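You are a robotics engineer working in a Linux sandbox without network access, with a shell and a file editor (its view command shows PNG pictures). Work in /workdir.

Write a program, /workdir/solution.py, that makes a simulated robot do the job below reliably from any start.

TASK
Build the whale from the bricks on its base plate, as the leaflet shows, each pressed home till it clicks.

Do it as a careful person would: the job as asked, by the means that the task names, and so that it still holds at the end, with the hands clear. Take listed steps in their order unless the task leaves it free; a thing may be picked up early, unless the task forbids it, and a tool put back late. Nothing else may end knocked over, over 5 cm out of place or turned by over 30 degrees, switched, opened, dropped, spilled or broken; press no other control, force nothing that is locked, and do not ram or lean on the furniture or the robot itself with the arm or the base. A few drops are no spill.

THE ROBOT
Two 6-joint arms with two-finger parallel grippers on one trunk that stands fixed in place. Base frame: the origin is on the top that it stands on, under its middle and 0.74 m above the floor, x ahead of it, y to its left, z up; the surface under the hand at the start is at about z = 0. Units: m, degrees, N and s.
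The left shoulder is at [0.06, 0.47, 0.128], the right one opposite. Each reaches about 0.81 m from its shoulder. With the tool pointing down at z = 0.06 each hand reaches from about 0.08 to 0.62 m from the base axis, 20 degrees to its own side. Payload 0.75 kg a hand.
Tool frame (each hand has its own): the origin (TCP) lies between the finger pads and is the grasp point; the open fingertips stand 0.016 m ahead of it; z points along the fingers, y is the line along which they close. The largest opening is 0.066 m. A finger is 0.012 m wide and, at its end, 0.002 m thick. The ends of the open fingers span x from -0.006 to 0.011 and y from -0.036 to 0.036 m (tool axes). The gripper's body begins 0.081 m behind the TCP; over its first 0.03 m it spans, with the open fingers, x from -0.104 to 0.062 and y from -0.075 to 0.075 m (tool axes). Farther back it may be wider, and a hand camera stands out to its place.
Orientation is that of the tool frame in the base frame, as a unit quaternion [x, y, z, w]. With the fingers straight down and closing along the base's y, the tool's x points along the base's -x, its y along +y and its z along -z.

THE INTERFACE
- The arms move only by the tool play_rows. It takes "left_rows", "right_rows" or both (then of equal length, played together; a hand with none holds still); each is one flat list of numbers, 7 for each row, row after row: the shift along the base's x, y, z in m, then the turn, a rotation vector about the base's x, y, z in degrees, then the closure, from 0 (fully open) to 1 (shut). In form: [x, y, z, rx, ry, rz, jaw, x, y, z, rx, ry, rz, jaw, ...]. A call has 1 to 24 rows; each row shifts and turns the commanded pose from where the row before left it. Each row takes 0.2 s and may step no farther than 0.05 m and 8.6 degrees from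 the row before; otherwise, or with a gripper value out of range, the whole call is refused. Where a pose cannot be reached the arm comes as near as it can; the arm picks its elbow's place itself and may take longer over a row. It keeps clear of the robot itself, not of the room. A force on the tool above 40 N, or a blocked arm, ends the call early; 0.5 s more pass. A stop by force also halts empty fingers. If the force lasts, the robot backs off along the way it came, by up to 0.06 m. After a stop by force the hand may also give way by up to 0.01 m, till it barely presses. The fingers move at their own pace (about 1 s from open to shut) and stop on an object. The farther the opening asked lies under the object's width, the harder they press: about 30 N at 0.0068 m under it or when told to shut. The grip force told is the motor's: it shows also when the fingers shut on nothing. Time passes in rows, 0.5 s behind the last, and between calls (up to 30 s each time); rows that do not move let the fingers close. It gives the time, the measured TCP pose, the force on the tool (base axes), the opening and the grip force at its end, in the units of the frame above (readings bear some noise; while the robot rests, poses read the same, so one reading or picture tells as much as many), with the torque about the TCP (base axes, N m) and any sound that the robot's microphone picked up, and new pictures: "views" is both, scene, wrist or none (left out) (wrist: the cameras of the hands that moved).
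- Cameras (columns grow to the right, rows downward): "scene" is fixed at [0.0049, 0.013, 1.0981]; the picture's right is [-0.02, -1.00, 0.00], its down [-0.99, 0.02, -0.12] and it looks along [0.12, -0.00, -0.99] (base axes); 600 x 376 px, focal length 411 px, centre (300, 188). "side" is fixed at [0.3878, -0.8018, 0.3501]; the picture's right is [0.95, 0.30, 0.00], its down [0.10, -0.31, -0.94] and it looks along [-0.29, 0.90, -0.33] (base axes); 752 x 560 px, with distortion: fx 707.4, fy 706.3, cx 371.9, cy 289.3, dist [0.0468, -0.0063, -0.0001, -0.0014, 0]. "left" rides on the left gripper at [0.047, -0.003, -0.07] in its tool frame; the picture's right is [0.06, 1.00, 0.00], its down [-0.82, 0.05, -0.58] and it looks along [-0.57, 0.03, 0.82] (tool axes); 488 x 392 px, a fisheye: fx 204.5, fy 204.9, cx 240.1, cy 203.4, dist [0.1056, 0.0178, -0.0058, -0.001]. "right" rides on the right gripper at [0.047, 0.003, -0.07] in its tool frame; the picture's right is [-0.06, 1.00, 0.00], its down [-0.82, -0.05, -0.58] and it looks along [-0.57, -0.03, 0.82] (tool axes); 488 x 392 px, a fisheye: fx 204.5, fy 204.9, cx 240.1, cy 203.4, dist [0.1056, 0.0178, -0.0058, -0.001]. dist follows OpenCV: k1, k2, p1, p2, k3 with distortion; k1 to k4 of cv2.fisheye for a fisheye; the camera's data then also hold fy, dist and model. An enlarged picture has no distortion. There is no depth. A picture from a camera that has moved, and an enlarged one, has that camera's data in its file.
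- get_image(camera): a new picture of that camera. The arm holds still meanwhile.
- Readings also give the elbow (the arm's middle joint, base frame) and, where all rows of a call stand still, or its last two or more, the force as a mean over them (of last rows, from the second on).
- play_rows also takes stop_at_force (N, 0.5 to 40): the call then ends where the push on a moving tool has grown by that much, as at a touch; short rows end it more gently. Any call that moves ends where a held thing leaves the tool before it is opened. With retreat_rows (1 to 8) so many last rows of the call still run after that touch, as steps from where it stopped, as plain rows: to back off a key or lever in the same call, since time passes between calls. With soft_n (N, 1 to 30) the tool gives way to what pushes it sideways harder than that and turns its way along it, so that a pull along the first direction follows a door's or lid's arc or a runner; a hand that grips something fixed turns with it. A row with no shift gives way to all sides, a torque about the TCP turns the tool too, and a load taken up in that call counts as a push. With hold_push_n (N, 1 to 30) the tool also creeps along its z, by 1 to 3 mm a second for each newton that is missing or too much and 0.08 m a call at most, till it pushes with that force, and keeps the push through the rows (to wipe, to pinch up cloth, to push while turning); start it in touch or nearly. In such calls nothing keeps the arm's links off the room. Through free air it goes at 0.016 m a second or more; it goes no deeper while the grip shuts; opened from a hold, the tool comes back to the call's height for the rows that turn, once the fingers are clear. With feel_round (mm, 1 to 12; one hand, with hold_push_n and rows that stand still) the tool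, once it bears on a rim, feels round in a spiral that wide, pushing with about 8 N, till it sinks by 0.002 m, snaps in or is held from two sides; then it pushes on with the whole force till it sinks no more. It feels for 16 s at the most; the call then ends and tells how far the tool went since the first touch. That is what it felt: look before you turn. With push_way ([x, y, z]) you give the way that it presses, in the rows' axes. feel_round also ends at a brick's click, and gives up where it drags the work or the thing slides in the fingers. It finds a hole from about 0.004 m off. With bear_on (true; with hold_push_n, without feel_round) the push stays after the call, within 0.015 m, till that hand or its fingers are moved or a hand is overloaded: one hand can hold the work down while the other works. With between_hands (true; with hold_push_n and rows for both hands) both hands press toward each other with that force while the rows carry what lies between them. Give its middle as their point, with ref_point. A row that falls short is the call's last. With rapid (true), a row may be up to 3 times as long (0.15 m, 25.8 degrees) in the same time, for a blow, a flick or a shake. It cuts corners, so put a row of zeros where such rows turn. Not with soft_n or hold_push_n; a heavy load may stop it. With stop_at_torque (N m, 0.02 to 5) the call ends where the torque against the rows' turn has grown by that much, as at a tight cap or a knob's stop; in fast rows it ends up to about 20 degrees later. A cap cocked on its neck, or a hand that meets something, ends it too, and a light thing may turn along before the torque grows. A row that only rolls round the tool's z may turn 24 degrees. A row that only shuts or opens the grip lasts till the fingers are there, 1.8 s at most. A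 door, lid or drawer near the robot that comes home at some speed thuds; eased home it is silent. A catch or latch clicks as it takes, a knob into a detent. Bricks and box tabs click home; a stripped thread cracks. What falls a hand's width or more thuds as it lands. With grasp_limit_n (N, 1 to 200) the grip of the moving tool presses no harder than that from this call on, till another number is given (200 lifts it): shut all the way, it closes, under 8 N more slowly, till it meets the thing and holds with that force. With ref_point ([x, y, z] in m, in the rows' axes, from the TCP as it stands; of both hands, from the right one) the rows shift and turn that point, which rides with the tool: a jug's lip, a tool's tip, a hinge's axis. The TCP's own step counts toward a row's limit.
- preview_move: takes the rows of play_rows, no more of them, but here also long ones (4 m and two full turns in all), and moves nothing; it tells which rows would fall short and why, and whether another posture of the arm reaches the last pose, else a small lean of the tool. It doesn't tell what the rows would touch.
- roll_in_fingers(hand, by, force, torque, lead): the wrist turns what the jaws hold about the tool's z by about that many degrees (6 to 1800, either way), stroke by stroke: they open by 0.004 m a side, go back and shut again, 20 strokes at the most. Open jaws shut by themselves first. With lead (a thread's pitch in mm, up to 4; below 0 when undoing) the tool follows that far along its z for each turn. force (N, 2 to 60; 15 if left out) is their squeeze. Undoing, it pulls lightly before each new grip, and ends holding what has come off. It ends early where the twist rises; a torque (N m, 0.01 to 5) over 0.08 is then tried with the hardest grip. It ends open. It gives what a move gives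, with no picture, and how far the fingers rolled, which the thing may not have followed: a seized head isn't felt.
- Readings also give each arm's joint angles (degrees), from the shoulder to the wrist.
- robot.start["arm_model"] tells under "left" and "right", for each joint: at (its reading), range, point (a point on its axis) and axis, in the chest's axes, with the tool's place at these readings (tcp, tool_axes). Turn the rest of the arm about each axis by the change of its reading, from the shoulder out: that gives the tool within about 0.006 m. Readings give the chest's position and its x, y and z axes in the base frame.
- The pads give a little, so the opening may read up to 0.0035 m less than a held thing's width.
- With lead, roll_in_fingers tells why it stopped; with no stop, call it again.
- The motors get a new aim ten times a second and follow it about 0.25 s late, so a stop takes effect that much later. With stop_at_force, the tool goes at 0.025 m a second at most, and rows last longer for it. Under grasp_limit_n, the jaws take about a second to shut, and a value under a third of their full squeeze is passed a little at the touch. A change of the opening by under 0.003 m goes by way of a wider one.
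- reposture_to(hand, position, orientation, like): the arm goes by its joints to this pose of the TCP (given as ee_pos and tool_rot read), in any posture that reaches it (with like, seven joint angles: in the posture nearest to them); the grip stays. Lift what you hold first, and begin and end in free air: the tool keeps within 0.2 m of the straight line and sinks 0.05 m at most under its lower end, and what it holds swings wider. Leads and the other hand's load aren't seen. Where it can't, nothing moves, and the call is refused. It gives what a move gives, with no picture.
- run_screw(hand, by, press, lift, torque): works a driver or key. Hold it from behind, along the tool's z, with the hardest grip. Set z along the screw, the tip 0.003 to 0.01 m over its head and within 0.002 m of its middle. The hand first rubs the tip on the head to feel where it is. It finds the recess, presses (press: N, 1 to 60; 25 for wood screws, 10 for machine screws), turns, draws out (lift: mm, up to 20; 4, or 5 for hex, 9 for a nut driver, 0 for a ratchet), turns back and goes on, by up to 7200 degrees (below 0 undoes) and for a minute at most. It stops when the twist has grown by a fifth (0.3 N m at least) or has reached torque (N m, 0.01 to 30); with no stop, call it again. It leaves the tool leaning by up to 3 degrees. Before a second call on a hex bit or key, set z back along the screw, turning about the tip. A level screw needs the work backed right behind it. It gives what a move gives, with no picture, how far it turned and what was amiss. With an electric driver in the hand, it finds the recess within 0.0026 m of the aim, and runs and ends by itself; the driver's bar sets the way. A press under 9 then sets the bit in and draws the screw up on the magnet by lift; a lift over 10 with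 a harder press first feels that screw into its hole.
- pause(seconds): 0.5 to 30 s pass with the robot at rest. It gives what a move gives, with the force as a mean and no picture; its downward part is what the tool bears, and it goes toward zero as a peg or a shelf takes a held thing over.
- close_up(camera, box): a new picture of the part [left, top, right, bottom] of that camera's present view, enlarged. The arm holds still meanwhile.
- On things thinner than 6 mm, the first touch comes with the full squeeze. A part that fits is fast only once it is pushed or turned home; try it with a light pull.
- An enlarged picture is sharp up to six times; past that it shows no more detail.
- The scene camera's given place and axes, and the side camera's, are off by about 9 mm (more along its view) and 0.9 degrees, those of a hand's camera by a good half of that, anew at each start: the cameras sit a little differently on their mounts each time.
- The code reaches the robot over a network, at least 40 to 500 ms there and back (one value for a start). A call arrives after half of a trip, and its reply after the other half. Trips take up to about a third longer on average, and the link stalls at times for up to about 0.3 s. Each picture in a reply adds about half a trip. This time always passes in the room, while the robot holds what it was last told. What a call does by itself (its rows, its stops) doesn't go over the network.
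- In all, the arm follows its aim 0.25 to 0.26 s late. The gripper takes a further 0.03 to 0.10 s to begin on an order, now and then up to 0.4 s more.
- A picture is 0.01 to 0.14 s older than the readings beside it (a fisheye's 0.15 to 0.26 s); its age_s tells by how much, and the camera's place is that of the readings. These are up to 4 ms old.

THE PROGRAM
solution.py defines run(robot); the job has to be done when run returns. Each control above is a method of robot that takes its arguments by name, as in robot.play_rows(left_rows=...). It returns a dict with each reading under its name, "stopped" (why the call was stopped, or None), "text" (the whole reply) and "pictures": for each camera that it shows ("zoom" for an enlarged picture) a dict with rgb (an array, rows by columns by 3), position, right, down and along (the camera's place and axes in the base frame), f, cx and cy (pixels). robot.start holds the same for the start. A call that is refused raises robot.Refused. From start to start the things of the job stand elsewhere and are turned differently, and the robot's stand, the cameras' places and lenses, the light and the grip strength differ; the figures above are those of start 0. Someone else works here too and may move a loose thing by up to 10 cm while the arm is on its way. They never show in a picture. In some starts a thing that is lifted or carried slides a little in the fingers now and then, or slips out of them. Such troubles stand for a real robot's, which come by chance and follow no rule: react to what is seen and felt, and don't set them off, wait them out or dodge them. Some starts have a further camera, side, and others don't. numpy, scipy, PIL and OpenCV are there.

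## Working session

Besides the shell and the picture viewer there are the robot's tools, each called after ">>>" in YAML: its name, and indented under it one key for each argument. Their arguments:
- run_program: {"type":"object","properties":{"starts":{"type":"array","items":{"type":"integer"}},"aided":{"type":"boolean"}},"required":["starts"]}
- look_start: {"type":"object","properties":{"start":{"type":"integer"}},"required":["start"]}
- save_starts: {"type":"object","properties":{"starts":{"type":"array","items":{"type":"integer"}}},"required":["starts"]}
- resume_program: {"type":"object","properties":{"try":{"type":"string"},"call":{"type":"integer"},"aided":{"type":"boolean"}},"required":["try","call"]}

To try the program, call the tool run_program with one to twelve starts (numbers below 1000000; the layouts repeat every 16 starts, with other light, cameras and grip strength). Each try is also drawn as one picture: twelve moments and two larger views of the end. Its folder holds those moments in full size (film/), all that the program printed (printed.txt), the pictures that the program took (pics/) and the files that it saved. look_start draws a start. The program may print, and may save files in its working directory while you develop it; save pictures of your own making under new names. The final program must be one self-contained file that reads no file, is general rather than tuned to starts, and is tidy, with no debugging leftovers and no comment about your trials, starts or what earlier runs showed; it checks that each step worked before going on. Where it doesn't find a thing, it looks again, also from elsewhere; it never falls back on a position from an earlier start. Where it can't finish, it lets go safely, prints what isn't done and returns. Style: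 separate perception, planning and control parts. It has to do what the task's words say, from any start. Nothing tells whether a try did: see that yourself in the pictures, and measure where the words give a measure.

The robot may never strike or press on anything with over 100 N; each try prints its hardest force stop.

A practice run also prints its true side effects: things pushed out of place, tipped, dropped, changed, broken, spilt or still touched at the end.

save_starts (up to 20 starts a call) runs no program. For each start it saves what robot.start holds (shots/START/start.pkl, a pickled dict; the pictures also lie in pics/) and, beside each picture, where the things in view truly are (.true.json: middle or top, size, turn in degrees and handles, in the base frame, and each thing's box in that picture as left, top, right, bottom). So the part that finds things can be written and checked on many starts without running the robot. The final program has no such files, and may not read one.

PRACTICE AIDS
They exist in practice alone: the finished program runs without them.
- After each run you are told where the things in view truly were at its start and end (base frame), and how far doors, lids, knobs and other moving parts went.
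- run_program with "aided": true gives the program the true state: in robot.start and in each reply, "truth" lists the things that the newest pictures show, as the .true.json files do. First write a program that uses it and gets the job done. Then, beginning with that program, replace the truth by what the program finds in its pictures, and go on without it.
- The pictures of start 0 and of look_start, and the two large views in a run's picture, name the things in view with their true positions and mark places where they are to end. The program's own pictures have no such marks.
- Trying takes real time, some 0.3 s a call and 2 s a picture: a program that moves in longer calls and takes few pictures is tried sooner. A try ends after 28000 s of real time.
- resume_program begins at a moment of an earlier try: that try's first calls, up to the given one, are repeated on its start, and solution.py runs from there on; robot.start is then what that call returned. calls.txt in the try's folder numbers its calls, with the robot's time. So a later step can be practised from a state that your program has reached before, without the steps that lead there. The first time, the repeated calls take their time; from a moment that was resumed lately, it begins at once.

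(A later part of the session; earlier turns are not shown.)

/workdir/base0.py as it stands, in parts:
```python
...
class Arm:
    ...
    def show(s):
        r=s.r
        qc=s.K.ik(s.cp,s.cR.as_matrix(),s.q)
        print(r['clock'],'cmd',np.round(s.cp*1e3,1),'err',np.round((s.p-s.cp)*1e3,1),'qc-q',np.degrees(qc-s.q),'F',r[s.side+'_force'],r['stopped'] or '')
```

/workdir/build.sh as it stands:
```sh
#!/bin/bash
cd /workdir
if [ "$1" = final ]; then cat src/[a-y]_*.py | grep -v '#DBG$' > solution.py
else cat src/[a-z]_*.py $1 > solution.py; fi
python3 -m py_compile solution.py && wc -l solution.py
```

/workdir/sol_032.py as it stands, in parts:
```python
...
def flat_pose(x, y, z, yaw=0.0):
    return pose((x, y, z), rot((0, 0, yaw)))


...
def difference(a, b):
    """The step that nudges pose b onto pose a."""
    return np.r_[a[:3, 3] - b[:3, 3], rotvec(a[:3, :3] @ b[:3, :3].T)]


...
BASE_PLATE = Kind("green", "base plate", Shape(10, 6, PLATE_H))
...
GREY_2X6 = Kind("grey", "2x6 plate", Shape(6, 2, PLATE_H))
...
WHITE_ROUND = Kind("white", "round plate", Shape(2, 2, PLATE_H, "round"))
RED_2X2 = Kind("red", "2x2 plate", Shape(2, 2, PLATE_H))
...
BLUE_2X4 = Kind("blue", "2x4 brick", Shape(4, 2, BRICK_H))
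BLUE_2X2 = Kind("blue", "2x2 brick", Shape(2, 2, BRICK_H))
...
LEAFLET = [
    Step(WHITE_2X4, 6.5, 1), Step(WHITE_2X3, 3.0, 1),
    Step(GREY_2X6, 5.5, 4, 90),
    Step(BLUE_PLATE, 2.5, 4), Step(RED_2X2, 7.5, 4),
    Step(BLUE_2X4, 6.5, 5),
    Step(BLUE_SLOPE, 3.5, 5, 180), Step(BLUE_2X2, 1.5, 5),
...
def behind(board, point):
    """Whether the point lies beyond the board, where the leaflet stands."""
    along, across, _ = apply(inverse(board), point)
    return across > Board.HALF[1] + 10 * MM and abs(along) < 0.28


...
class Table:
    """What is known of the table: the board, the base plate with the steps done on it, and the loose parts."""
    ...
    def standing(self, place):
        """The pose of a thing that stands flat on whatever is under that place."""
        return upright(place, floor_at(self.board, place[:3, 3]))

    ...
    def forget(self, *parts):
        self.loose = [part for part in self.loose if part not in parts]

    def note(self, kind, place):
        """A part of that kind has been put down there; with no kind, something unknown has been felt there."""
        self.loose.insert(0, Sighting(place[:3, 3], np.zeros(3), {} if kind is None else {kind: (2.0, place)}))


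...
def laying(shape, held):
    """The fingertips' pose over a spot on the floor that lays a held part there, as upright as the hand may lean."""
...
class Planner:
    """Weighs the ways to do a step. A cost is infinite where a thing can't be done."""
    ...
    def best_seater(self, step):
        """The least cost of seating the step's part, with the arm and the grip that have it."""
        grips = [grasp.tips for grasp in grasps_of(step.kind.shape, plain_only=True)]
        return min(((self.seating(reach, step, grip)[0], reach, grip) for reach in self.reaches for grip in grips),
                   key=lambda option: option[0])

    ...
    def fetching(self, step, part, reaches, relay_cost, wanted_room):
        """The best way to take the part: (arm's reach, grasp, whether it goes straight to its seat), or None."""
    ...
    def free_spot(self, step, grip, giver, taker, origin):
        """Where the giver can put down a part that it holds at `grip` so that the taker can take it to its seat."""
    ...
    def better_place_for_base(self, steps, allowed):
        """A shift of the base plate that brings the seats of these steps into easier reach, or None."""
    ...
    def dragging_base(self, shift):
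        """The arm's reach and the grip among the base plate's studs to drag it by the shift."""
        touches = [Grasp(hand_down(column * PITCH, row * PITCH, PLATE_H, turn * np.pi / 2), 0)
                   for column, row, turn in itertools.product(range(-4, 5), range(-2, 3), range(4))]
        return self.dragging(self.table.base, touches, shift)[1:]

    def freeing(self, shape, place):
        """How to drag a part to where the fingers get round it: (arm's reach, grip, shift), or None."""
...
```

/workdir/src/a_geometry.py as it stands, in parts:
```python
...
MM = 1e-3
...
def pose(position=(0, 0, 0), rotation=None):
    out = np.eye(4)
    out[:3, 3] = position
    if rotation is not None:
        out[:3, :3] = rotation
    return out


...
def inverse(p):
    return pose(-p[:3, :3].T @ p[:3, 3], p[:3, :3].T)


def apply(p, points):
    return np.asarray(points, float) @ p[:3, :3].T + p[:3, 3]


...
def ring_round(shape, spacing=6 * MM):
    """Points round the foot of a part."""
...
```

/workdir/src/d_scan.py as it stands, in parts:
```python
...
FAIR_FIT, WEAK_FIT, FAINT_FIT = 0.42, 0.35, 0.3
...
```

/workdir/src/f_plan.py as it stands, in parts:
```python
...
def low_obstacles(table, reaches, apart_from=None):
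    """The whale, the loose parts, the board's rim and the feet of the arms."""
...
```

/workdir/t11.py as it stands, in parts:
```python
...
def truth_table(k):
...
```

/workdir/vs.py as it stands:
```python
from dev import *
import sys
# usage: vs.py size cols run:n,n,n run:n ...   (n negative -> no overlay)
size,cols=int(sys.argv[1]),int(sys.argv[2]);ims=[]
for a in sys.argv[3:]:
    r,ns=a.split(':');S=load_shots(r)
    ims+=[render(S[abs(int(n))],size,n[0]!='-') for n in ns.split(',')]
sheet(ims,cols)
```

```bash
cd /workdir; grep -l "default_rng\|random" t*.py; cat > t53.py <<'E'
from t11 import *
rows=[]
for k in range(16):
    tb,R=truth_table(k)
    b=apply(inverse(tb.board),tb.base[:3,3])
    gaps=[]
    for p in tb.loose:
        o=low_obstacles(tb,R,p);gaps.append(o.gaps(apply(p.pose,ring_round(p.kind.shape,2*MM))).min(0))
        rows.append((k,p.kind.name,*p.pose[:2,3],*[np.linalg.norm((p.pose[:3,3]-r.shoulder)[:2]) for r in R],np.linalg.norm(p.pose[:2,3])))
    g=np.array(gaps)
    print(k,'board',show(tb.board),'base',show(tb.base),b[:2]*1e3,'rL %.0f rR %.0f'%tuple(1e3*np.linalg.norm((tb.base[:3,3]-r.shoulder)[:2]) for r in R),'gap base %.0f parts %.0f rim %.0f'%(g[:,0].min()/MM,g[:,1:12].min()/MM,g[:,12:16].min()/MM))
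import collections
by=collections.defaultdict(list)
for r in rows: by[r[1]].append(r[2:])
for n,v in by.items():
    v=np.array(v);print(n.ljust(24),'min',v.min(0),'max',v.max(0))
E
OMP_NUM_THREADS=1 python3 t53.py
```

```text
t28.py
t31.py
t50.py
0 board (285 20 0.0 y-90 t0.0) base (243 80 8.0 y-110 t0.0) [-60. -42.] rL 431 rR 579 gap base 19 parts 31 rim 7
1 board (335 -100 0.0 y-90 t0.0) base (318 -104 8.0 y-91 t0.0) [  4. -17.] rL 629 rR 448 gap base 19 parts 21 rim 2
2 board (335 20 0.0 y-90 t0.0) base (304 8 8.0 y175 t0.0) [ 12. -31.] rL 522 rR 537 gap base 23 parts 30 rim -0
3 board (285 70 0.0 y-90 t0.0) base (281 34 8.0 y165 t0.0) [36. -4.] rL 489 rR 550 gap base 25 parts 16 rim 2
4 board (289 3 0.0 y-90 t0.0) base (228 -15 8.0 y100 t0.0) [ 18. -61.] rL 513 rR 485 gap base 18 parts 43 rim 6
5 board (335 -80 0.0 y-90 t0.0) base (374 -121 8.0 y57 t0.0) [41. 39.] rL 669 rR 469 gap base 74 parts 35 rim 2
6 board (285 -30 0.0 y-90 t0.0) base (300 -35 8.0 y-132 t0.0) [ 5. 15.] rL 559 rR 497 gap base 53 parts 29 rim 2
7 board (335 20 0.0 y-90 t0.0) base (309 -37 8.0 y103 t0.0) [ 57. -26.] rL 565 rR 500 gap base 42 parts 27 rim 1
8 board (335 20 0.0 y-90 t0.0) base (273 -27 8.0 y-103 t0.0) [ 47. -62.] rL 541 rR 492 gap base 59 parts 21 rim 9
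9 board (335 20 0.0 y-90 t0.0) base (368 58 8.0 y-29 t0.0) [-38.  33.] rL 515 rR 611 gap base 66 parts 31 rim 1
10 board (339 3 0.0 y-91 t0.0) base (327 107 8.0 y-174 t0.0) [-103.77  -13.81] rL 451 rR 636 gap base 15 parts 14 rim 0
11 board (335 20 0.0 y-90 t0.0) base (373 -17 8.0 y81 t0.0) [37. 38.] rL 579 rR 551 gap base 65 parts 38 rim 2
12 board (342 54 0.0 y-89 t0.0) base (356 9 8.0 y-84 t0.0) [45.24 13.21] rL 548 rR 563 gap base 32 parts 18 rim -2
13 board (335 -80 0.0 y-90 t0.0) base (326 -146 8.0 y87 t0.0) [66. -9.] rL 671 rR 419 gap base 22 parts 17 rim 7
14 board (335 20 0.0 y-90 t0.0) base (400 -47 8.0 y94 t0.0) [67. 65.] rL 619 rR 543 gap base 24 parts 37 rim 3
15 board (284 69 0.0 y-90 t0.0) base (273 112 8.0 y-98 t0.0) [-43. -11.] rL 417 rR 620 gap base 23 parts 28 rim -1
white round plate        min [ 0.09 -0.43  0.49  0.17  0.12] max [ 0.41 -0.01  0.92  0.55  0.5 ]
light blue round brick   min [0.04 0.05 0.17 0.55 0.08] max [0.42 0.47 0.5  0.98 0.58]
blue sloped brick        min [ 0.03 -0.2   0.15  0.32  0.14] max [0.43 0.55 0.69 1.06 0.65]
grey 2x4 plate           min [-0.01 -0.02  0.19  0.56  0.16] max [0.42 0.4  0.59 0.9  0.55]
blue 2x2 brick           min [ 0.09 -0.34  0.43  0.24  0.14] max [0.42 0.15 0.86 0.68 0.49]
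blue 2x4 brick           min [ 0.09 -0.41  0.49  0.17  0.15] max [ 0.45 -0.01  0.92  0.53  0.53]
blue 2x4 plate           min [-0.01  0.05  0.16  0.53  0.17] max [0.49 0.49 0.53 1.03 0.68]
red 2x2 plate            min [ 0.11 -0.35  0.36  0.21  0.11] max [0.42 0.12 0.88 0.59 0.52]
grey 2x6 plate           min [ 0.09 -0.35  0.48  0.16  0.16] max [0.41 0.   0.85 0.56 0.49]
white 2x3 brick          min [0.07 0.01 0.19 0.58 0.14] max [0.43 0.47 0.56 0.96 0.53]
white 2x4 brick          min [0.05 0.02 0.18 0.52 0.13] max [0.39 0.48 0.49 0.97 0.54]
```

```bash
cd /workdir
cat > t54.py <<'E'
from t11 import *
import sys
RIGHT={WHITE_ROUND,BLUE_2X2,BLUE_2X4,RED_2X2,GREY_2X6}
_,R=truth_table(0)
def layout(seed):
    rng=np.random.default_rng(seed);tb=Table()
    tb.board=flat_pose(rng.choice([.285,.335]),rng.uniform(-.1,.07),0,-np.pi/2)
    while True:
        tb.base=flat_pose(*apply(tb.board,(rng.uniform(-.11,.11),rng.uniform(-.07,.07),0))[:2],.008,rng.uniform(0,6.28))
        if (np.abs(apply(inverse(tb.board)@tb.base,BASE_PLATE.shape.corners)[:,1])<.128).all() and min(np.linalg.norm((tb.base[:3,3]-r.shoulder)[:2]) for r in R)<.56: break
    for s in LEAFLET:
        sh=R[s.kind in RIGHT].shoulder
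        while True:
            p=np.array([rng.uniform(-.02,.5),rng.uniform(-.45,.56),0]);T=tb.standing(flat_pose(*p,rng.uniform(0,6.28)))
            if not .15<np.linalg.norm((p-sh)[:2])<.56 or np.linalg.norm(p)<.08 or behind(tb.board,p): continue
            ring=apply(T,ring_round(s.kind.shape,3*MM))
            if np.linalg.norm(ring[:,:2],axis=1).min()<.062: continue
            g=low_obstacles(tb,R).gaps(ring).min(0);n=1+len(tb.loose)
            if g[:n].min()>.014 and g[n:n+4].min()>0: break
        tb.note(s.kind,T)
    return tb
def plan(tb):
    opts=[];notes=[]
    for _ in range(2):
        tb.base=tb.base@flat_pose(0,0,0,np.pi);P=Planner(tb,R);opts.append((sum(min(P.best_seater(s)[0],20) for s in LEAFLET),tb.base))
    tb.base=min(opts,key=lambda o:o[0])[1];home=tb.base
    for i,s in enumerate(LEAFLET):
        P=Planner(tb,R);sh=P.better_place_for_base(LEAFLET[i:],.045)
        if sh is not None:
            if P.dragging_base(sh)[0] is None: notes.append('%d nodrag'%i)
            else: tb.base=pose(sh)@tb.base;notes.append('%d drag%.0f'%(i,np.linalg.norm(sh)/MM))
        P=Planner(tb,R);c=P.best_seater(s)[0]
        if c>1.6: notes.append('%d %s%.1f'%(i,'SEAT' if c>3 else 'seat',c))
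        p=[p for p in tb.loose if p.kind is s.kind][0];pl=P.fetching(s,p,R,1.3,.002)
        tb.forget(p)
        if pl is None and c<np.inf:
            w=Planner(tb,R).freeing(s.kind.shape,p.pose)
            notes.append('%d %s %s'%(i,'free' if w else 'BLOCKED',show(p.pose)))
        elif pl is not None and not pl[2]:
            P=Planner(tb,R)
            if P.free_spot(s,laying(s.kind.shape,inverse(pl[1].tips)),pl[0],P.best_seater(s)[1],p.pose[:3,3]) is None: notes.append('%d NOSPOT'%i)
        tb.built.append(s)
    d=np.linalg.norm(difference(tb.base,home)[:2])
    if d>.04: notes.append('FAR%.0f'%(d/MM))
    return notes
if __name__=='__main__':
  for seed in range(int(sys.argv[1]),int(sys.argv[2])):
    tb=layout(seed);b=show(tb.base);n=plan(tb)
    if n: print(seed,show(tb.board)[:9],b,n,flush=True)
  print('done')
E
export OMP_NUM_THREADS=1; (timeout 560 python3 t54.py 0 150 > v/a.txt 2>&1 &) ; timeout 560 python3 t54.py 150 300 > v/b.txt 2>&1; sleep 5; cat v/a.txt v/b.txt | cut -c1-200
```

```text
2 (335 -49  (357 0 8.0 y-158 t0.0) ['0 drag30']
14 (285 -39  (322 -49 8.0 y-102 t0.0) ['9 free (487 254 0.0 y-157 t0.0)']
22 (335 -66  (356 24 8.0 y165 t0.0) ['0 drag30']
25 (335 -100 (317 -38 8.0 y1 t0.0) ['3 free (331 325 0.0 y6 t0.0)']
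28 (335 50 0 (375 43 8.0 y119 t0.0) ['0 drag30']
36 (285 -32  (271 -119 8.0 y-114 t0.0) ['5 free (52 -316 0.0 y19 t0.0)']
37 (285 12 0 (313 107 8.0 y115 t0.0) ['1 free (496 326 0.0 y2 t0.0)']
40 (335 18 0 (332 -75 8.0 y122 t0.0) ['8 free (227 219 8.0 y-88 t0.0)']
42 (285 -25  (313 -104 8.0 y34 t0.0) ['2 free (79 -319 0.0 y171 t0.0)']
47 (285 28 0 (240 25 8.0 y-90 t0.0) ['0 free (38 313 0.0 y-17 t0.0)']
48 (285 1 0. (312 -2 8.0 y-125 t0.0) ['2 free (440 -295 0.0 y90 t0.0)', '4 free (127 -329 0.0 y122 t0.0)']
49 (285 1 0. (302 25 8.0 y-124 t0.0) ['0 free (-13 334 0.0 y-2 t0.0)']
50 (335 42 0 (401 31 8.0 y85 t0.0) ['0 drag15']
53 (335 22 0 (380 -14 8.0 y-111 t0.0) ['0 drag15']
57 (285 -20  (263 -95 8.0 y142 t0.0) ['5 free (98 -319 0.0 y-26 t0.0)']
67 (335 -78  (307 -81 8.0 y-145 t0.0) ['1 free (29 80 0.0 y-45 t0.0)']
70 (335 23 0 (400 62 8.0 y-94 t0.0) ['0 drag30']
79 (285 -88  (282 -5 8.0 y135 t0.0) ['4 free (7 -81 0.0 y-67 t0.0)']
89 (335 31 0 (374 -57 8.0 y-122 t0.0) ['0 drag30', '5 free (-7 -320 0.0 y26 t0.0)']
91 (335 55 0 (306 -16 8.0 y-60 t0.0) ['3 free (226 161 8.0 y95 t0.0)']
92 (285 -87  (262 -54 8.0 y14 t0.0) ['5 free (499 -378 0.0 y9 t0.0)']
98 (285 45 0 (256 139 8.0 y31 t0.0) ['1 free (491 325 0.0 y115 t0.0)', '3 free (393 302 8.0 y92 t0.0)']
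99 (335 -4 0 (305 -19 8.0 y-160 t0.0) ['3 free (191 553 0.0 y-53 t0.0)']
120 (285 -90  (307 -36 8.0 y-152 t0.0) ['1 free (489 201 0.0 y12 t0.0)']
132 (335 37 0 (340 13 8.0 y-22 t0.0) ['0 drag30']
133 (335 -13  (346 18 8.0 y-145 t0.0) ['2 free (182 -172 0.0 y-88 t0.0)']
139 (285 -2 0 (323 89 8.0 y83 t0.0) ['8 free (30 80 0.0 y-31 t0.0)']
done
170 (335 63 0 (359 28 8.0 y-50 t0.0) ['0 drag15']
201 (285 -9 0 (298 -6 8.0 y-114 t0.0) ['8 free (177 -2 8.0 y88 t0.0)']
209 (335 -1 0 (371 -54 8.0 y-105 t0.0) ['0 drag30']
213 (285 20 0 (271 41 8.0 y143 t0.0) ['3 free (126 234 0.0 y-92 t0.0)', '8 free (38 316 0.0 y171 t0.0)']
222 (285 20 0 (293 112 8.0 y-169 t0.0) ['0 free (25 -78 0.0 y34 t0.0)']
223 (285 -30  (259 -69 8.0 y-109 t0.0) ['3 free (207 427 0.0 y-115 t0.0)']
243 (335 49 0 (394 -22 8.0 y104 t0.0) ['0 drag15']
248 (335 24 0 (373 124 8.0 y-85 t0.0) ['5 free (194 -397 0.0 y-46 t0.0)']
254 (285 -11  (340 -6 8.0 y-89 t0.0) ['8 free (197 538 0.0 y102 t0.0)']
257 (335 44 0 (336 53 8.0 y18 t0.0) ['4 free (-7 -100 0.0 y-81 t0.0)']
258 (335 49 0 (349 -35 8.0 y-169 t0.0) ['9 free (-6 89 0.0 y166 t0.0)']
271 (335 44 0 (300 21 8.0 y69 t0.0) ['8 free (-16 331 0.0 y-172 t0.0)']
275 (285 36 0 (278 -30 8.0 y97 t0.0) ['5 free (207 -416 0.0 y-69 t0.0)']
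284 (285 -97  (307 -117 8.0 y-165 t0.0) ['11 free (475 -379 0.0 y160 t0.0)']
287 (335 21 0 (365 130 8.0 y-76 t0.0) ['0 free (39 -71 0.0 y38 t0.0)']
290 (285 -66  (233 -72 8.0 y67 t0.0) ['5 free (497 -348 0.0 y177 t0.0)']
done
```

```bash
cd /workdir && ./build.sh final && cp solution.py sol_034.py && rm -rf src_034 && cp -r src src_034; sed -n 1,224p src/g_arm.py; sed -n 75,125p src/c_hand.py; cat ovd.py; cat t39.py
```

```text
2689 solution.py


# =============================================================================
# Control: one arm
# =============================================================================

class Setback(Exception):
    """Something did not go as planned."""


class Ear:
    """Follows the sounds of the bricks: a click as one goes home, a pop as one comes off."""

    def __init__(self):
        self.clicked = False

    def listen(self, reply):
        for line in reply["text"].splitlines():
            if line.startswith("heard") and ("click" in line or "pop" in line):
                self.clicked = line.rfind("click") > line.rfind("pop")
            if "heard" in line: log(line)  #DBG


class Arm:
    """Moves the fingertips of one arm, allowing for the joints' offsets, friction and softness.

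    `load` is the kind of part in the fingers and `held` its pose in their frame; `mount` is the camera's.
    """

    PLAY = np.array([0.28, 0.65, 0.35, 0.12, 0.15, 0.3]) * DEG
    FINEST = np.array([0.02, 0.04, 0.04, 0.04, 0.04, 0.1]) * DEG
    STIFFNESS = np.array([43, 265, 227, 10, 37, 10.4])
    SAG = np.array([0, 1.85, 1.8, 0, 0, 0]) * DEG
    SHOULDER, SHOULDER_AND_WRIST = 1, [1, 3, 4, 5]
    ROW_SHIFT, ROW_TURN, MOST_ROWS = 0.048, 8.4 * DEG, 24

    def __init__(self, robot, side, ear):
        self.robot, self.side, self.ear = robot, side, ear
        self.chain = Chain(robot.start, side)
        self.reach = Reach(self.chain)
        self.calibration = Calibration(self.chain)
        self.lens = Picture(robot.start["pictures"][side])
        self.told_mount = inverse(self.chain.forward(self.chain.home)[0]) @ self.lens.frame
        self.mount = self.told_mount
        self.load = self.held = None
        self.pressing = self.stopped = False
        self._read(robot.start)
        self.aim = self.joints
        self.set_opening(self.opening)

    # --- state ---------------------------------------------------------------

    def _read(self, reply):
        tcp = pose(reply[self.side + "_ee_pos"], Rotation.from_quat(reply[self.side + "_tool_rot"]).as_matrix())
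        guess = np.array(reply[self.side + "_joint angles"])[Chain.JOINTS] * DEG
        self.joints = self.chain.solve(tcp @ TCP_TO_TIPS, guess)[0]
        self.opening, self.clock = reply[self.side + "_grip_width"], reply["clock"]
        self.ear.listen(reply)
        self.force = np.array(reply[self.side + "_force"])  #DBG
        STATE["clock"] = reply["clock"]  #DBG

    def tips_at(self, joints):
        return self.chain.forward(joints + self.calibration.offsets)[0]

    @property
    def tips(self):
        return self.tips_at(self.joints)

    @property
    def camera(self):
        return self.tips @ self.mount

    @property
    def grips_a_part(self):
        return self.closure == 1 and abs(self.opening - 2 * PITCH) < 5 * MM

    def outline(self):
        """Points round the hand and the part in it, in the fingertips' frame."""
        points = hand_points(max(self.opening, (1 - self.closure) * OPEN_WIDTH))
        if self.load is None:
            return points
        return np.r_[points, apply(self.held, np.r_[ring_round(self.load.shape), self.load.shape.corners])]

    def joints_for(self, tips, near):
        offsets = self.calibration.offsets
        return self.chain.solve(tips, near + offsets)[0] - offsets

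    def trimmed(self, tips, near):
        """Joint angles that give the place and heading of `tips` by shoulder and wrist alone.

        These joints are the easiest to move by a fraction of a millimetre; the hand leans a little for it.
        """
        joints, free = near.copy(), np.ix_([0, 1, 2, 5], self.SHOULDER_AND_WRIST)
        for _ in range(2):
            now, jacobian = self.chain.forward(joints + self.calibration.offsets)
            joints[self.SHOULDER_AND_WRIST] += np.linalg.solve(jacobian[free], difference(tips, now)[[0, 1, 2, 5]])
        return joints

    # --- rows ----------------------------------------------------------------

    def _aims(self, path):
        """The motors' aims along a path of joint angles: a turning joint is led by the play that friction leaves."""
        aims, last, lead, idle = [], self.joints, np.zeros(6), np.zeros(6)
        for joints in path:
            turning = np.abs(joints - last) > self.FINEST
            idle = np.where(turning, 0, idle + 1)
            lead = np.where(turning, np.sign(joints - last) * self.PLAY, lead * (idle < 2))
            last = np.where(turning, joints, last)
            aims.append(joints + lead)
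        return aims

    def _command(self, aim):
        """The pose to command for an aim: shoulder and elbow sag in proportion to their levers."""
        return self.chain.forward(aim + self.SAG * self.chain.forward(aim)[1][2])[0] @ inverse(TCP_TO_TIPS)

    def _play(self, aims, pressing=False):
        """Play one row for each aim. In free air, a part of the miss that is left corrects the aim as it is known."""
        places = [self._command(aim) for aim in [self.aim] + aims]
        rows = []
        for here, there in zip(places, places[1:]):
            step = difference(there, here)
            count = 1 + int(max(np.linalg.norm(step[:3]) / self.ROW_SHIFT, np.linalg.norm(step[3:]) / self.ROW_TURN))
            rows += [[*(step[:3] / count), *(step[3:] / count / DEG), self.closure]] * count
        before = (self.joints, self.aim)  #DBG
        self.pressing = False
        for batch in np.array_split(rows, 1 + (len(rows) - 1) // self.MOST_ROWS):
            reply = self.robot.play_rows(**{self.side + "_rows": batch.ravel().tolist()})
            self._read(reply)
            self.aim, self.stopped = self.joints, bool(reply["stopped"])
            if self.stopped:
                raise Setback("the %s arm was stopped: %s" % (self.side, reply["stopped"]))
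        self.pressing = pressing
        lead = np.clip(0.4 * (aims[-1] - self.joints), -self.PLAY, self.PLAY)
        self.aim = aims[-1] if pressing else self.joints + lead
        STATE["moves"].append((self.side, STATE["clock"], before, np.array(aims), self.joints, pressing, self.force))  #DBG
        if self.load is not None and not self.grips_a_part:
            log("opening", self.opening)  #DBG
            raise Setback("the %s slipped out of the fingers" % self.load.name)

    # --- in free air ---------------------------------------------------------

    def follow(self, places, step=0.04):
        """Carry the fingertips through the poses, by straight pieces."""
        path, here = [self.joints], self.tips
        for there in places:
            change = difference(there, here)
            count = 1 + int(max(np.linalg.norm(change[:3]) / step, np.linalg.norm(change[3:]) / (7.5 * DEG)))
            for k in range(1, count + 1):
                path.append(self.joints_for(nudged(here, change * k / count), path[-1]))
            here = there
        self._play(self._aims(path[1:] + [path[-1]] * 2))
        log("  follow %s n%d miss %s F %s" % (self.side, len(path), show(difference(here, self.tips)), self.force))  #DBG

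    def rise(self, height):
        self.follow([raised(self.tips, height)], 12 * MM)

    def settle(self, tips, slack):
        """Make up what the fingertips miss of that pose, till their height is within the slack. False if held up."""
        held_up = 0
        for attempt in range(6):
            miss = difference(self.tips, tips)
            held_up = held_up + 1 if miss[2] > 2.5 * MM else 0
            close = np.linalg.norm(miss[:2]) < 2 * MM and abs(miss[2]) < slack + 0.15 * MM * attempt
            if close or held_up == 2 or miss[2] > 6 * MM or attempt == 5:
                return not held_up
            self._play(self._aims([self.trimmed(tips, self.joints)] * 3))
            log("  trim miss %s" % show(difference(tips, self.tips)))  #DBG

    def set_opening(self, opening):
        """The fingers go to this opening with the next move."""
        self.closure = float(np.clip(1 - opening / OPEN_WIDTH, 0, 1))

    def grip(self, opening):
        """Move the fingers to this opening now; at 0 they shut on whatever is between them."""
        self.set_opening(opening)
        self._play([self.joints])

    # --- in touch ------------------------------------------------------------

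    def _give(self, force):
        """How far past their places the joints have to be aimed for the fingertips to push down with that force."""
        jacobian = self.chain.forward(self.joints + self.calibration.offsets)[1]
        return -force * jacobian[2] / self.STIFFNESS * (0, 1, 1, 0, 0, 0)

    def hop(self, tips, force, lift=3 * MM):
        """Lift clear by the shoulder, shift by the wrist, and come down at `tips` with a light force."""
        goal = self.trimmed(tips, self.joints)
        clear, over = self.joints.copy(), self.trimmed(raised(tips, lift), goal)[self.SHOULDER]
        clear[self.SHOULDER] = min(clear[self.SHOULDER], over)
        above = goal.copy()
        above[self.SHOULDER] = clear[self.SHOULDER]
        aims = self._aims([clear] * (1 + self.pressing) + [above] * 3 + [(above + goal) / 2, goal])
        self._play(aims + [aims[-1] + self._give(force)], pressing=True)
        log("  hop way", (goal - clear) / DEG, "left", (goal - self.joints) / DEG, "F", self.force)  #DBG

    def press(self, force, travel):
        """Push straight down with that force, on a thing that may give way by `travel`."""
        aim = self.trimmed(raised(self.tips, -travel), self.joints) + self._give(force)
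        aim[self.SHOULDER] += self.PLAY[self.SHOULDER]
        self._play(list(np.linspace(self.aim, aim, 7)[1:]) + [aim], pressing=True)
        log("  press %.0f F" % force, self.force, "click", self.ear.clicked)  #DBG

    def drag(self, shift, force):
        """Slide the fingertips along the table while they push down with that force."""
        start, path = self.tips, [self.joints]
        for share in np.linspace(0, 1, 2 + int(np.linalg.norm(shift) / (4 * MM)))[1:]:
            path.append(self.joints_for(pose(share * shift) @ start, path[-1]))
        self._play([aim + self._give(force) for aim in self._aims(path[1:] + path[-1:])], pressing=True)
        log("  drag miss", show(difference(pose(shift) @ start, self.tips)), self.force)  #DBG

    def relax(self):
        """Take the push off, without moving away."""
        if self.pressing:
            self._play(list(np.linspace(self.aim, self.joints, 4)[1:]))

    # --- the hand's camera ---------------------------------------------------

    def look(self, points=None):
        """An enlarged picture of the given points (base frame), or of all that is under the hand."""
        middle, half = self.lens.size * (0.5, 0.36), 122
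        if points is not None:
            pixels = self.lens.project(apply(inverse(self.camera), points))
            low, high = np.maximum(pixels.min(0) - 6, 0), np.minimum(pixels.max(0) + 6, self.lens.size)
            half = np.clip((high - low).max() / 2, 42, half)
class Chain:
    """An arm's kinematics as the robot reports them; the end of the chain lies between the fingertips."""

    JOINTS = [0, 1, 3, 4, 5, 6]

    def __init__(self, start, side):
        model = start["arm_model"][side]
        chest = pose(start["chest position"], Rotation.from_matrix(np.array(start["chest axes"]).T).as_matrix())
        self.home = np.array(model["at"])[self.JOINTS] * DEG
        self.points = apply(chest, np.array(model["point"])[self.JOINTS])
        self.axes = unit(np.array(model["axis"])[self.JOINTS] @ chest[:3, :3].T)
        self.tool = chest @ pose(model["tcp"], Rotation.from_matrix(np.array(model["tool_axes"]).T).as_matrix())
        self.shoulder = self.points[1]

    def forward(self, joints):
        """The fingertips' pose and its Jacobian."""
        carried, axes, points = np.eye(4), [], []
        for axis, point, angle in zip(self.axes, self.points, joints - self.home):
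            axes.append(carried[:3, :3] @ axis)
            points.append(apply(carried, point))
            turn = rot(axis * angle)
            carried = carried @ pose(point - turn @ point, turn)
        tips = carried @ self.tool @ TCP_TO_TIPS
        return tips, np.r_[np.cross(axes, tips[:3, 3] - points).T, np.transpose(axes)]

    def solve(self, target, joints):
        """Joint angles near the given ones that bring the fingertips to the target, and the distance left."""
        joints = np.array(joints, float)
        for _ in range(40):
            tips, jacobian = self.forward(joints)
            miss = difference(target, tips)
            if np.abs(miss).max() < 1e-6:
                break
            step = np.linalg.solve(jacobian.T @ jacobian + 1e-5 * np.eye(6), jacobian.T @ miss)
            joints += step * min(1.0, 0.4 / np.abs(step).max())
        return joints, np.linalg.norm(miss[:3])


class Calibration:
    """Offsets of an arm's joint readings, learnt from its camera's looks at things that lie flat.

    Such looks tell nothing of the first joint, which turns the whole arm; its offset is left as it is set.
    """

    OFFSET_SPREAD = np.array([0.7, 0.7, 1.0, 3.0, 3.0, 3.0]) * DEG
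    LOOK_SPREAD = np.array([1 * MM, 1 * MM, 1.5 * MM, 0.5 * DEG, 0.5 * DEG, 0.7 * DEG])

    def __init__(self, chain):
        self.chain = chain
        self.offsets = np.zeros(6)
        self.tracks = {}
import random
STATE["until"]=800; STATE["most"]=60; STATE["drops"]=0
class Dropper:
    def __init__(self, robot): self.robot=robot; self.armed=False
    def __getattr__(self, n): return getattr(self.robot, n)
    def play_rows(self, **kw):
        if self.armed:
            (key, flat), = kw.items(); rows=np.reshape(flat,(-1,7))
            if len(rows) >= 7 and rows[:,6].min()==1:
                n=len(rows); k=RNG.randint(1,n-3); rows=rows[:k+2].copy(); rows[k:,6]=0.3
                self.armed=False; STATE["drops"]-=1
                reply=dict(self.robot.play_rows(**{key: rows.ravel().tolist()})); reply["stopped"]="seeded drop"
                log("DROP row", k, "of", n, np.round(reply[key[:-4]+"ee_pos"],3)); return reply
        return self.robot.play_rows(**kw)
_travel=Builder.travel
def _t(self, arm, goal):
    if self.at_work not in (None, arm): self.park(self.at_work)
    self.robot.armed = arm.load is not None and STATE["drops"]>0
    try: _travel(self, arm, goal)
    finally: self.robot.armed=False
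Builder.travel=_t
_add=Builder.add
def _a(self, step):
    if STATE.get("step") is not step: STATE["step"]=step; STATE["drops"]=STATE["per"]
    _add(self, step)
Builder.add=_a
def _seat(self, arm, step):
    seat = self.planner.seating(arm.reach, step, inverse(arm.held))[1]
    goal=self.table.base @ seat @ inverse(arm.held); goal[2,3]=0.05
    if STATE["drops"]>0: self.travel(arm, goal)
    STATE["drops"]=0
    self.put_down(arm, step, arm.reach)
def run(robot):
    global RNG
    seed=int(robot.start["left_ee_pos"][0]*1e4)+int(robot.start["right_ee_pos"][1]*1e4)
    RNG=random.Random(seed)
    builder = Builder(Dropper(robot))
    if seed%5<2:
        print("mode A"); STATE["per"]=1; STATE["until"]=900
        builder.build()
    else:
        print("mode B"); STATE["per"]=2; Builder.seat=_seat; Builder.ATTEMPTS=6
        self=builder
        self.persist(self.get_bearings)
        self.persist(self.sweep, 0.85, lambda: sum(part.known for part in self.table.loose) >= len(LEAFLET))
        order=list(LEAFLET); RNG.shuffle(order)
        order.sort(key=lambda s: (s.kind.shape.columns>2)+1.5*RNG.random())
        for step in order:
            LEAFLET.remove(step); LEAFLET.insert(0,step)
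            log("==== STEP 0", step.kind.name)
            self.drop_caution(); self.lost = self.ear.clicked = False
            self.last_seen, self.left_at, self.vantages = self.table.base[:3, 3], None, []
            ok=self.persist(self.add, step); print(step.kind.name, ok, round(STATE["clock"])); save()
            if not ok: self.succeeds(self.recover)
    save(); print("clock", STATE["clock"])
from dev import *
import dev
import sys
ims=[]
KINDS={k.name:k for k in LOOSE_KINDS}
for a in sys.argv[1:]:
    run,*ns=a.split(':')
    S=load_shots(run)
    for n,s in S.items():
        if not any(i[0]=='stray' for i in s['items']) or (ns and str(n) not in ns): continue
        e=s['extra'];p=pic_of(s);tb=Table();tb.base=e['base'];tb.board=e['board']
        L=open('runs/%s/log.txt'%run).read().split('\n')
        i=[k for k,l in enumerate(L) if ' #%d '%n in l][0]
        built=int([l for l in L[:i] if '==== STEP' in l][-1].split()[3])
        tb.built=LEAFLET[:built];kind=LEAFLET[built].kind
        covers=[(body_of(b),T,m) for b,T,m in e['covers']]
        if 'middle' in e: mid=e['middle']
        else:
            f=tb.see_base(p,covers,.3);tb.base=tb.standing(p.frame@f.pose);mid=tb.base[:3,3]
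        t0=time.process_time()
        D=[];_l=dev.log
        dev.log=lambda *a: D.append((' '.join(map(str,a)),list(DOUBTS)))
        P=tb.see_stray(p,covers,kind,mid);print(run,n,kind.name,D[-1][0][:150],'\n    ',[tuple(float(x) for x in d) for d in D[-1][1]][-8:],'%.0fs'%(time.process_time()-t0))
        dev.log=_l
        if P is None: ims.append(draw(p,[]));continue
        print('    in seat frame',show(inverse(tb.base@LEAFLET[built].seat)@P))
        ims.append(draw(p,[(kind.body,inverse(p.frame)@P,None)]))
sheet(ims,3,size=420)
```

```bash
cd /workdir && python3 vs.py 380 4 031_start92:-52,-53 031_start1:-69,-71 031_start13:-75,-87 031_start16:-103 031_start91:-57 031_start3:-11 031_start4:-54 031_start10:-33,-69
```

```text
(no output)
```

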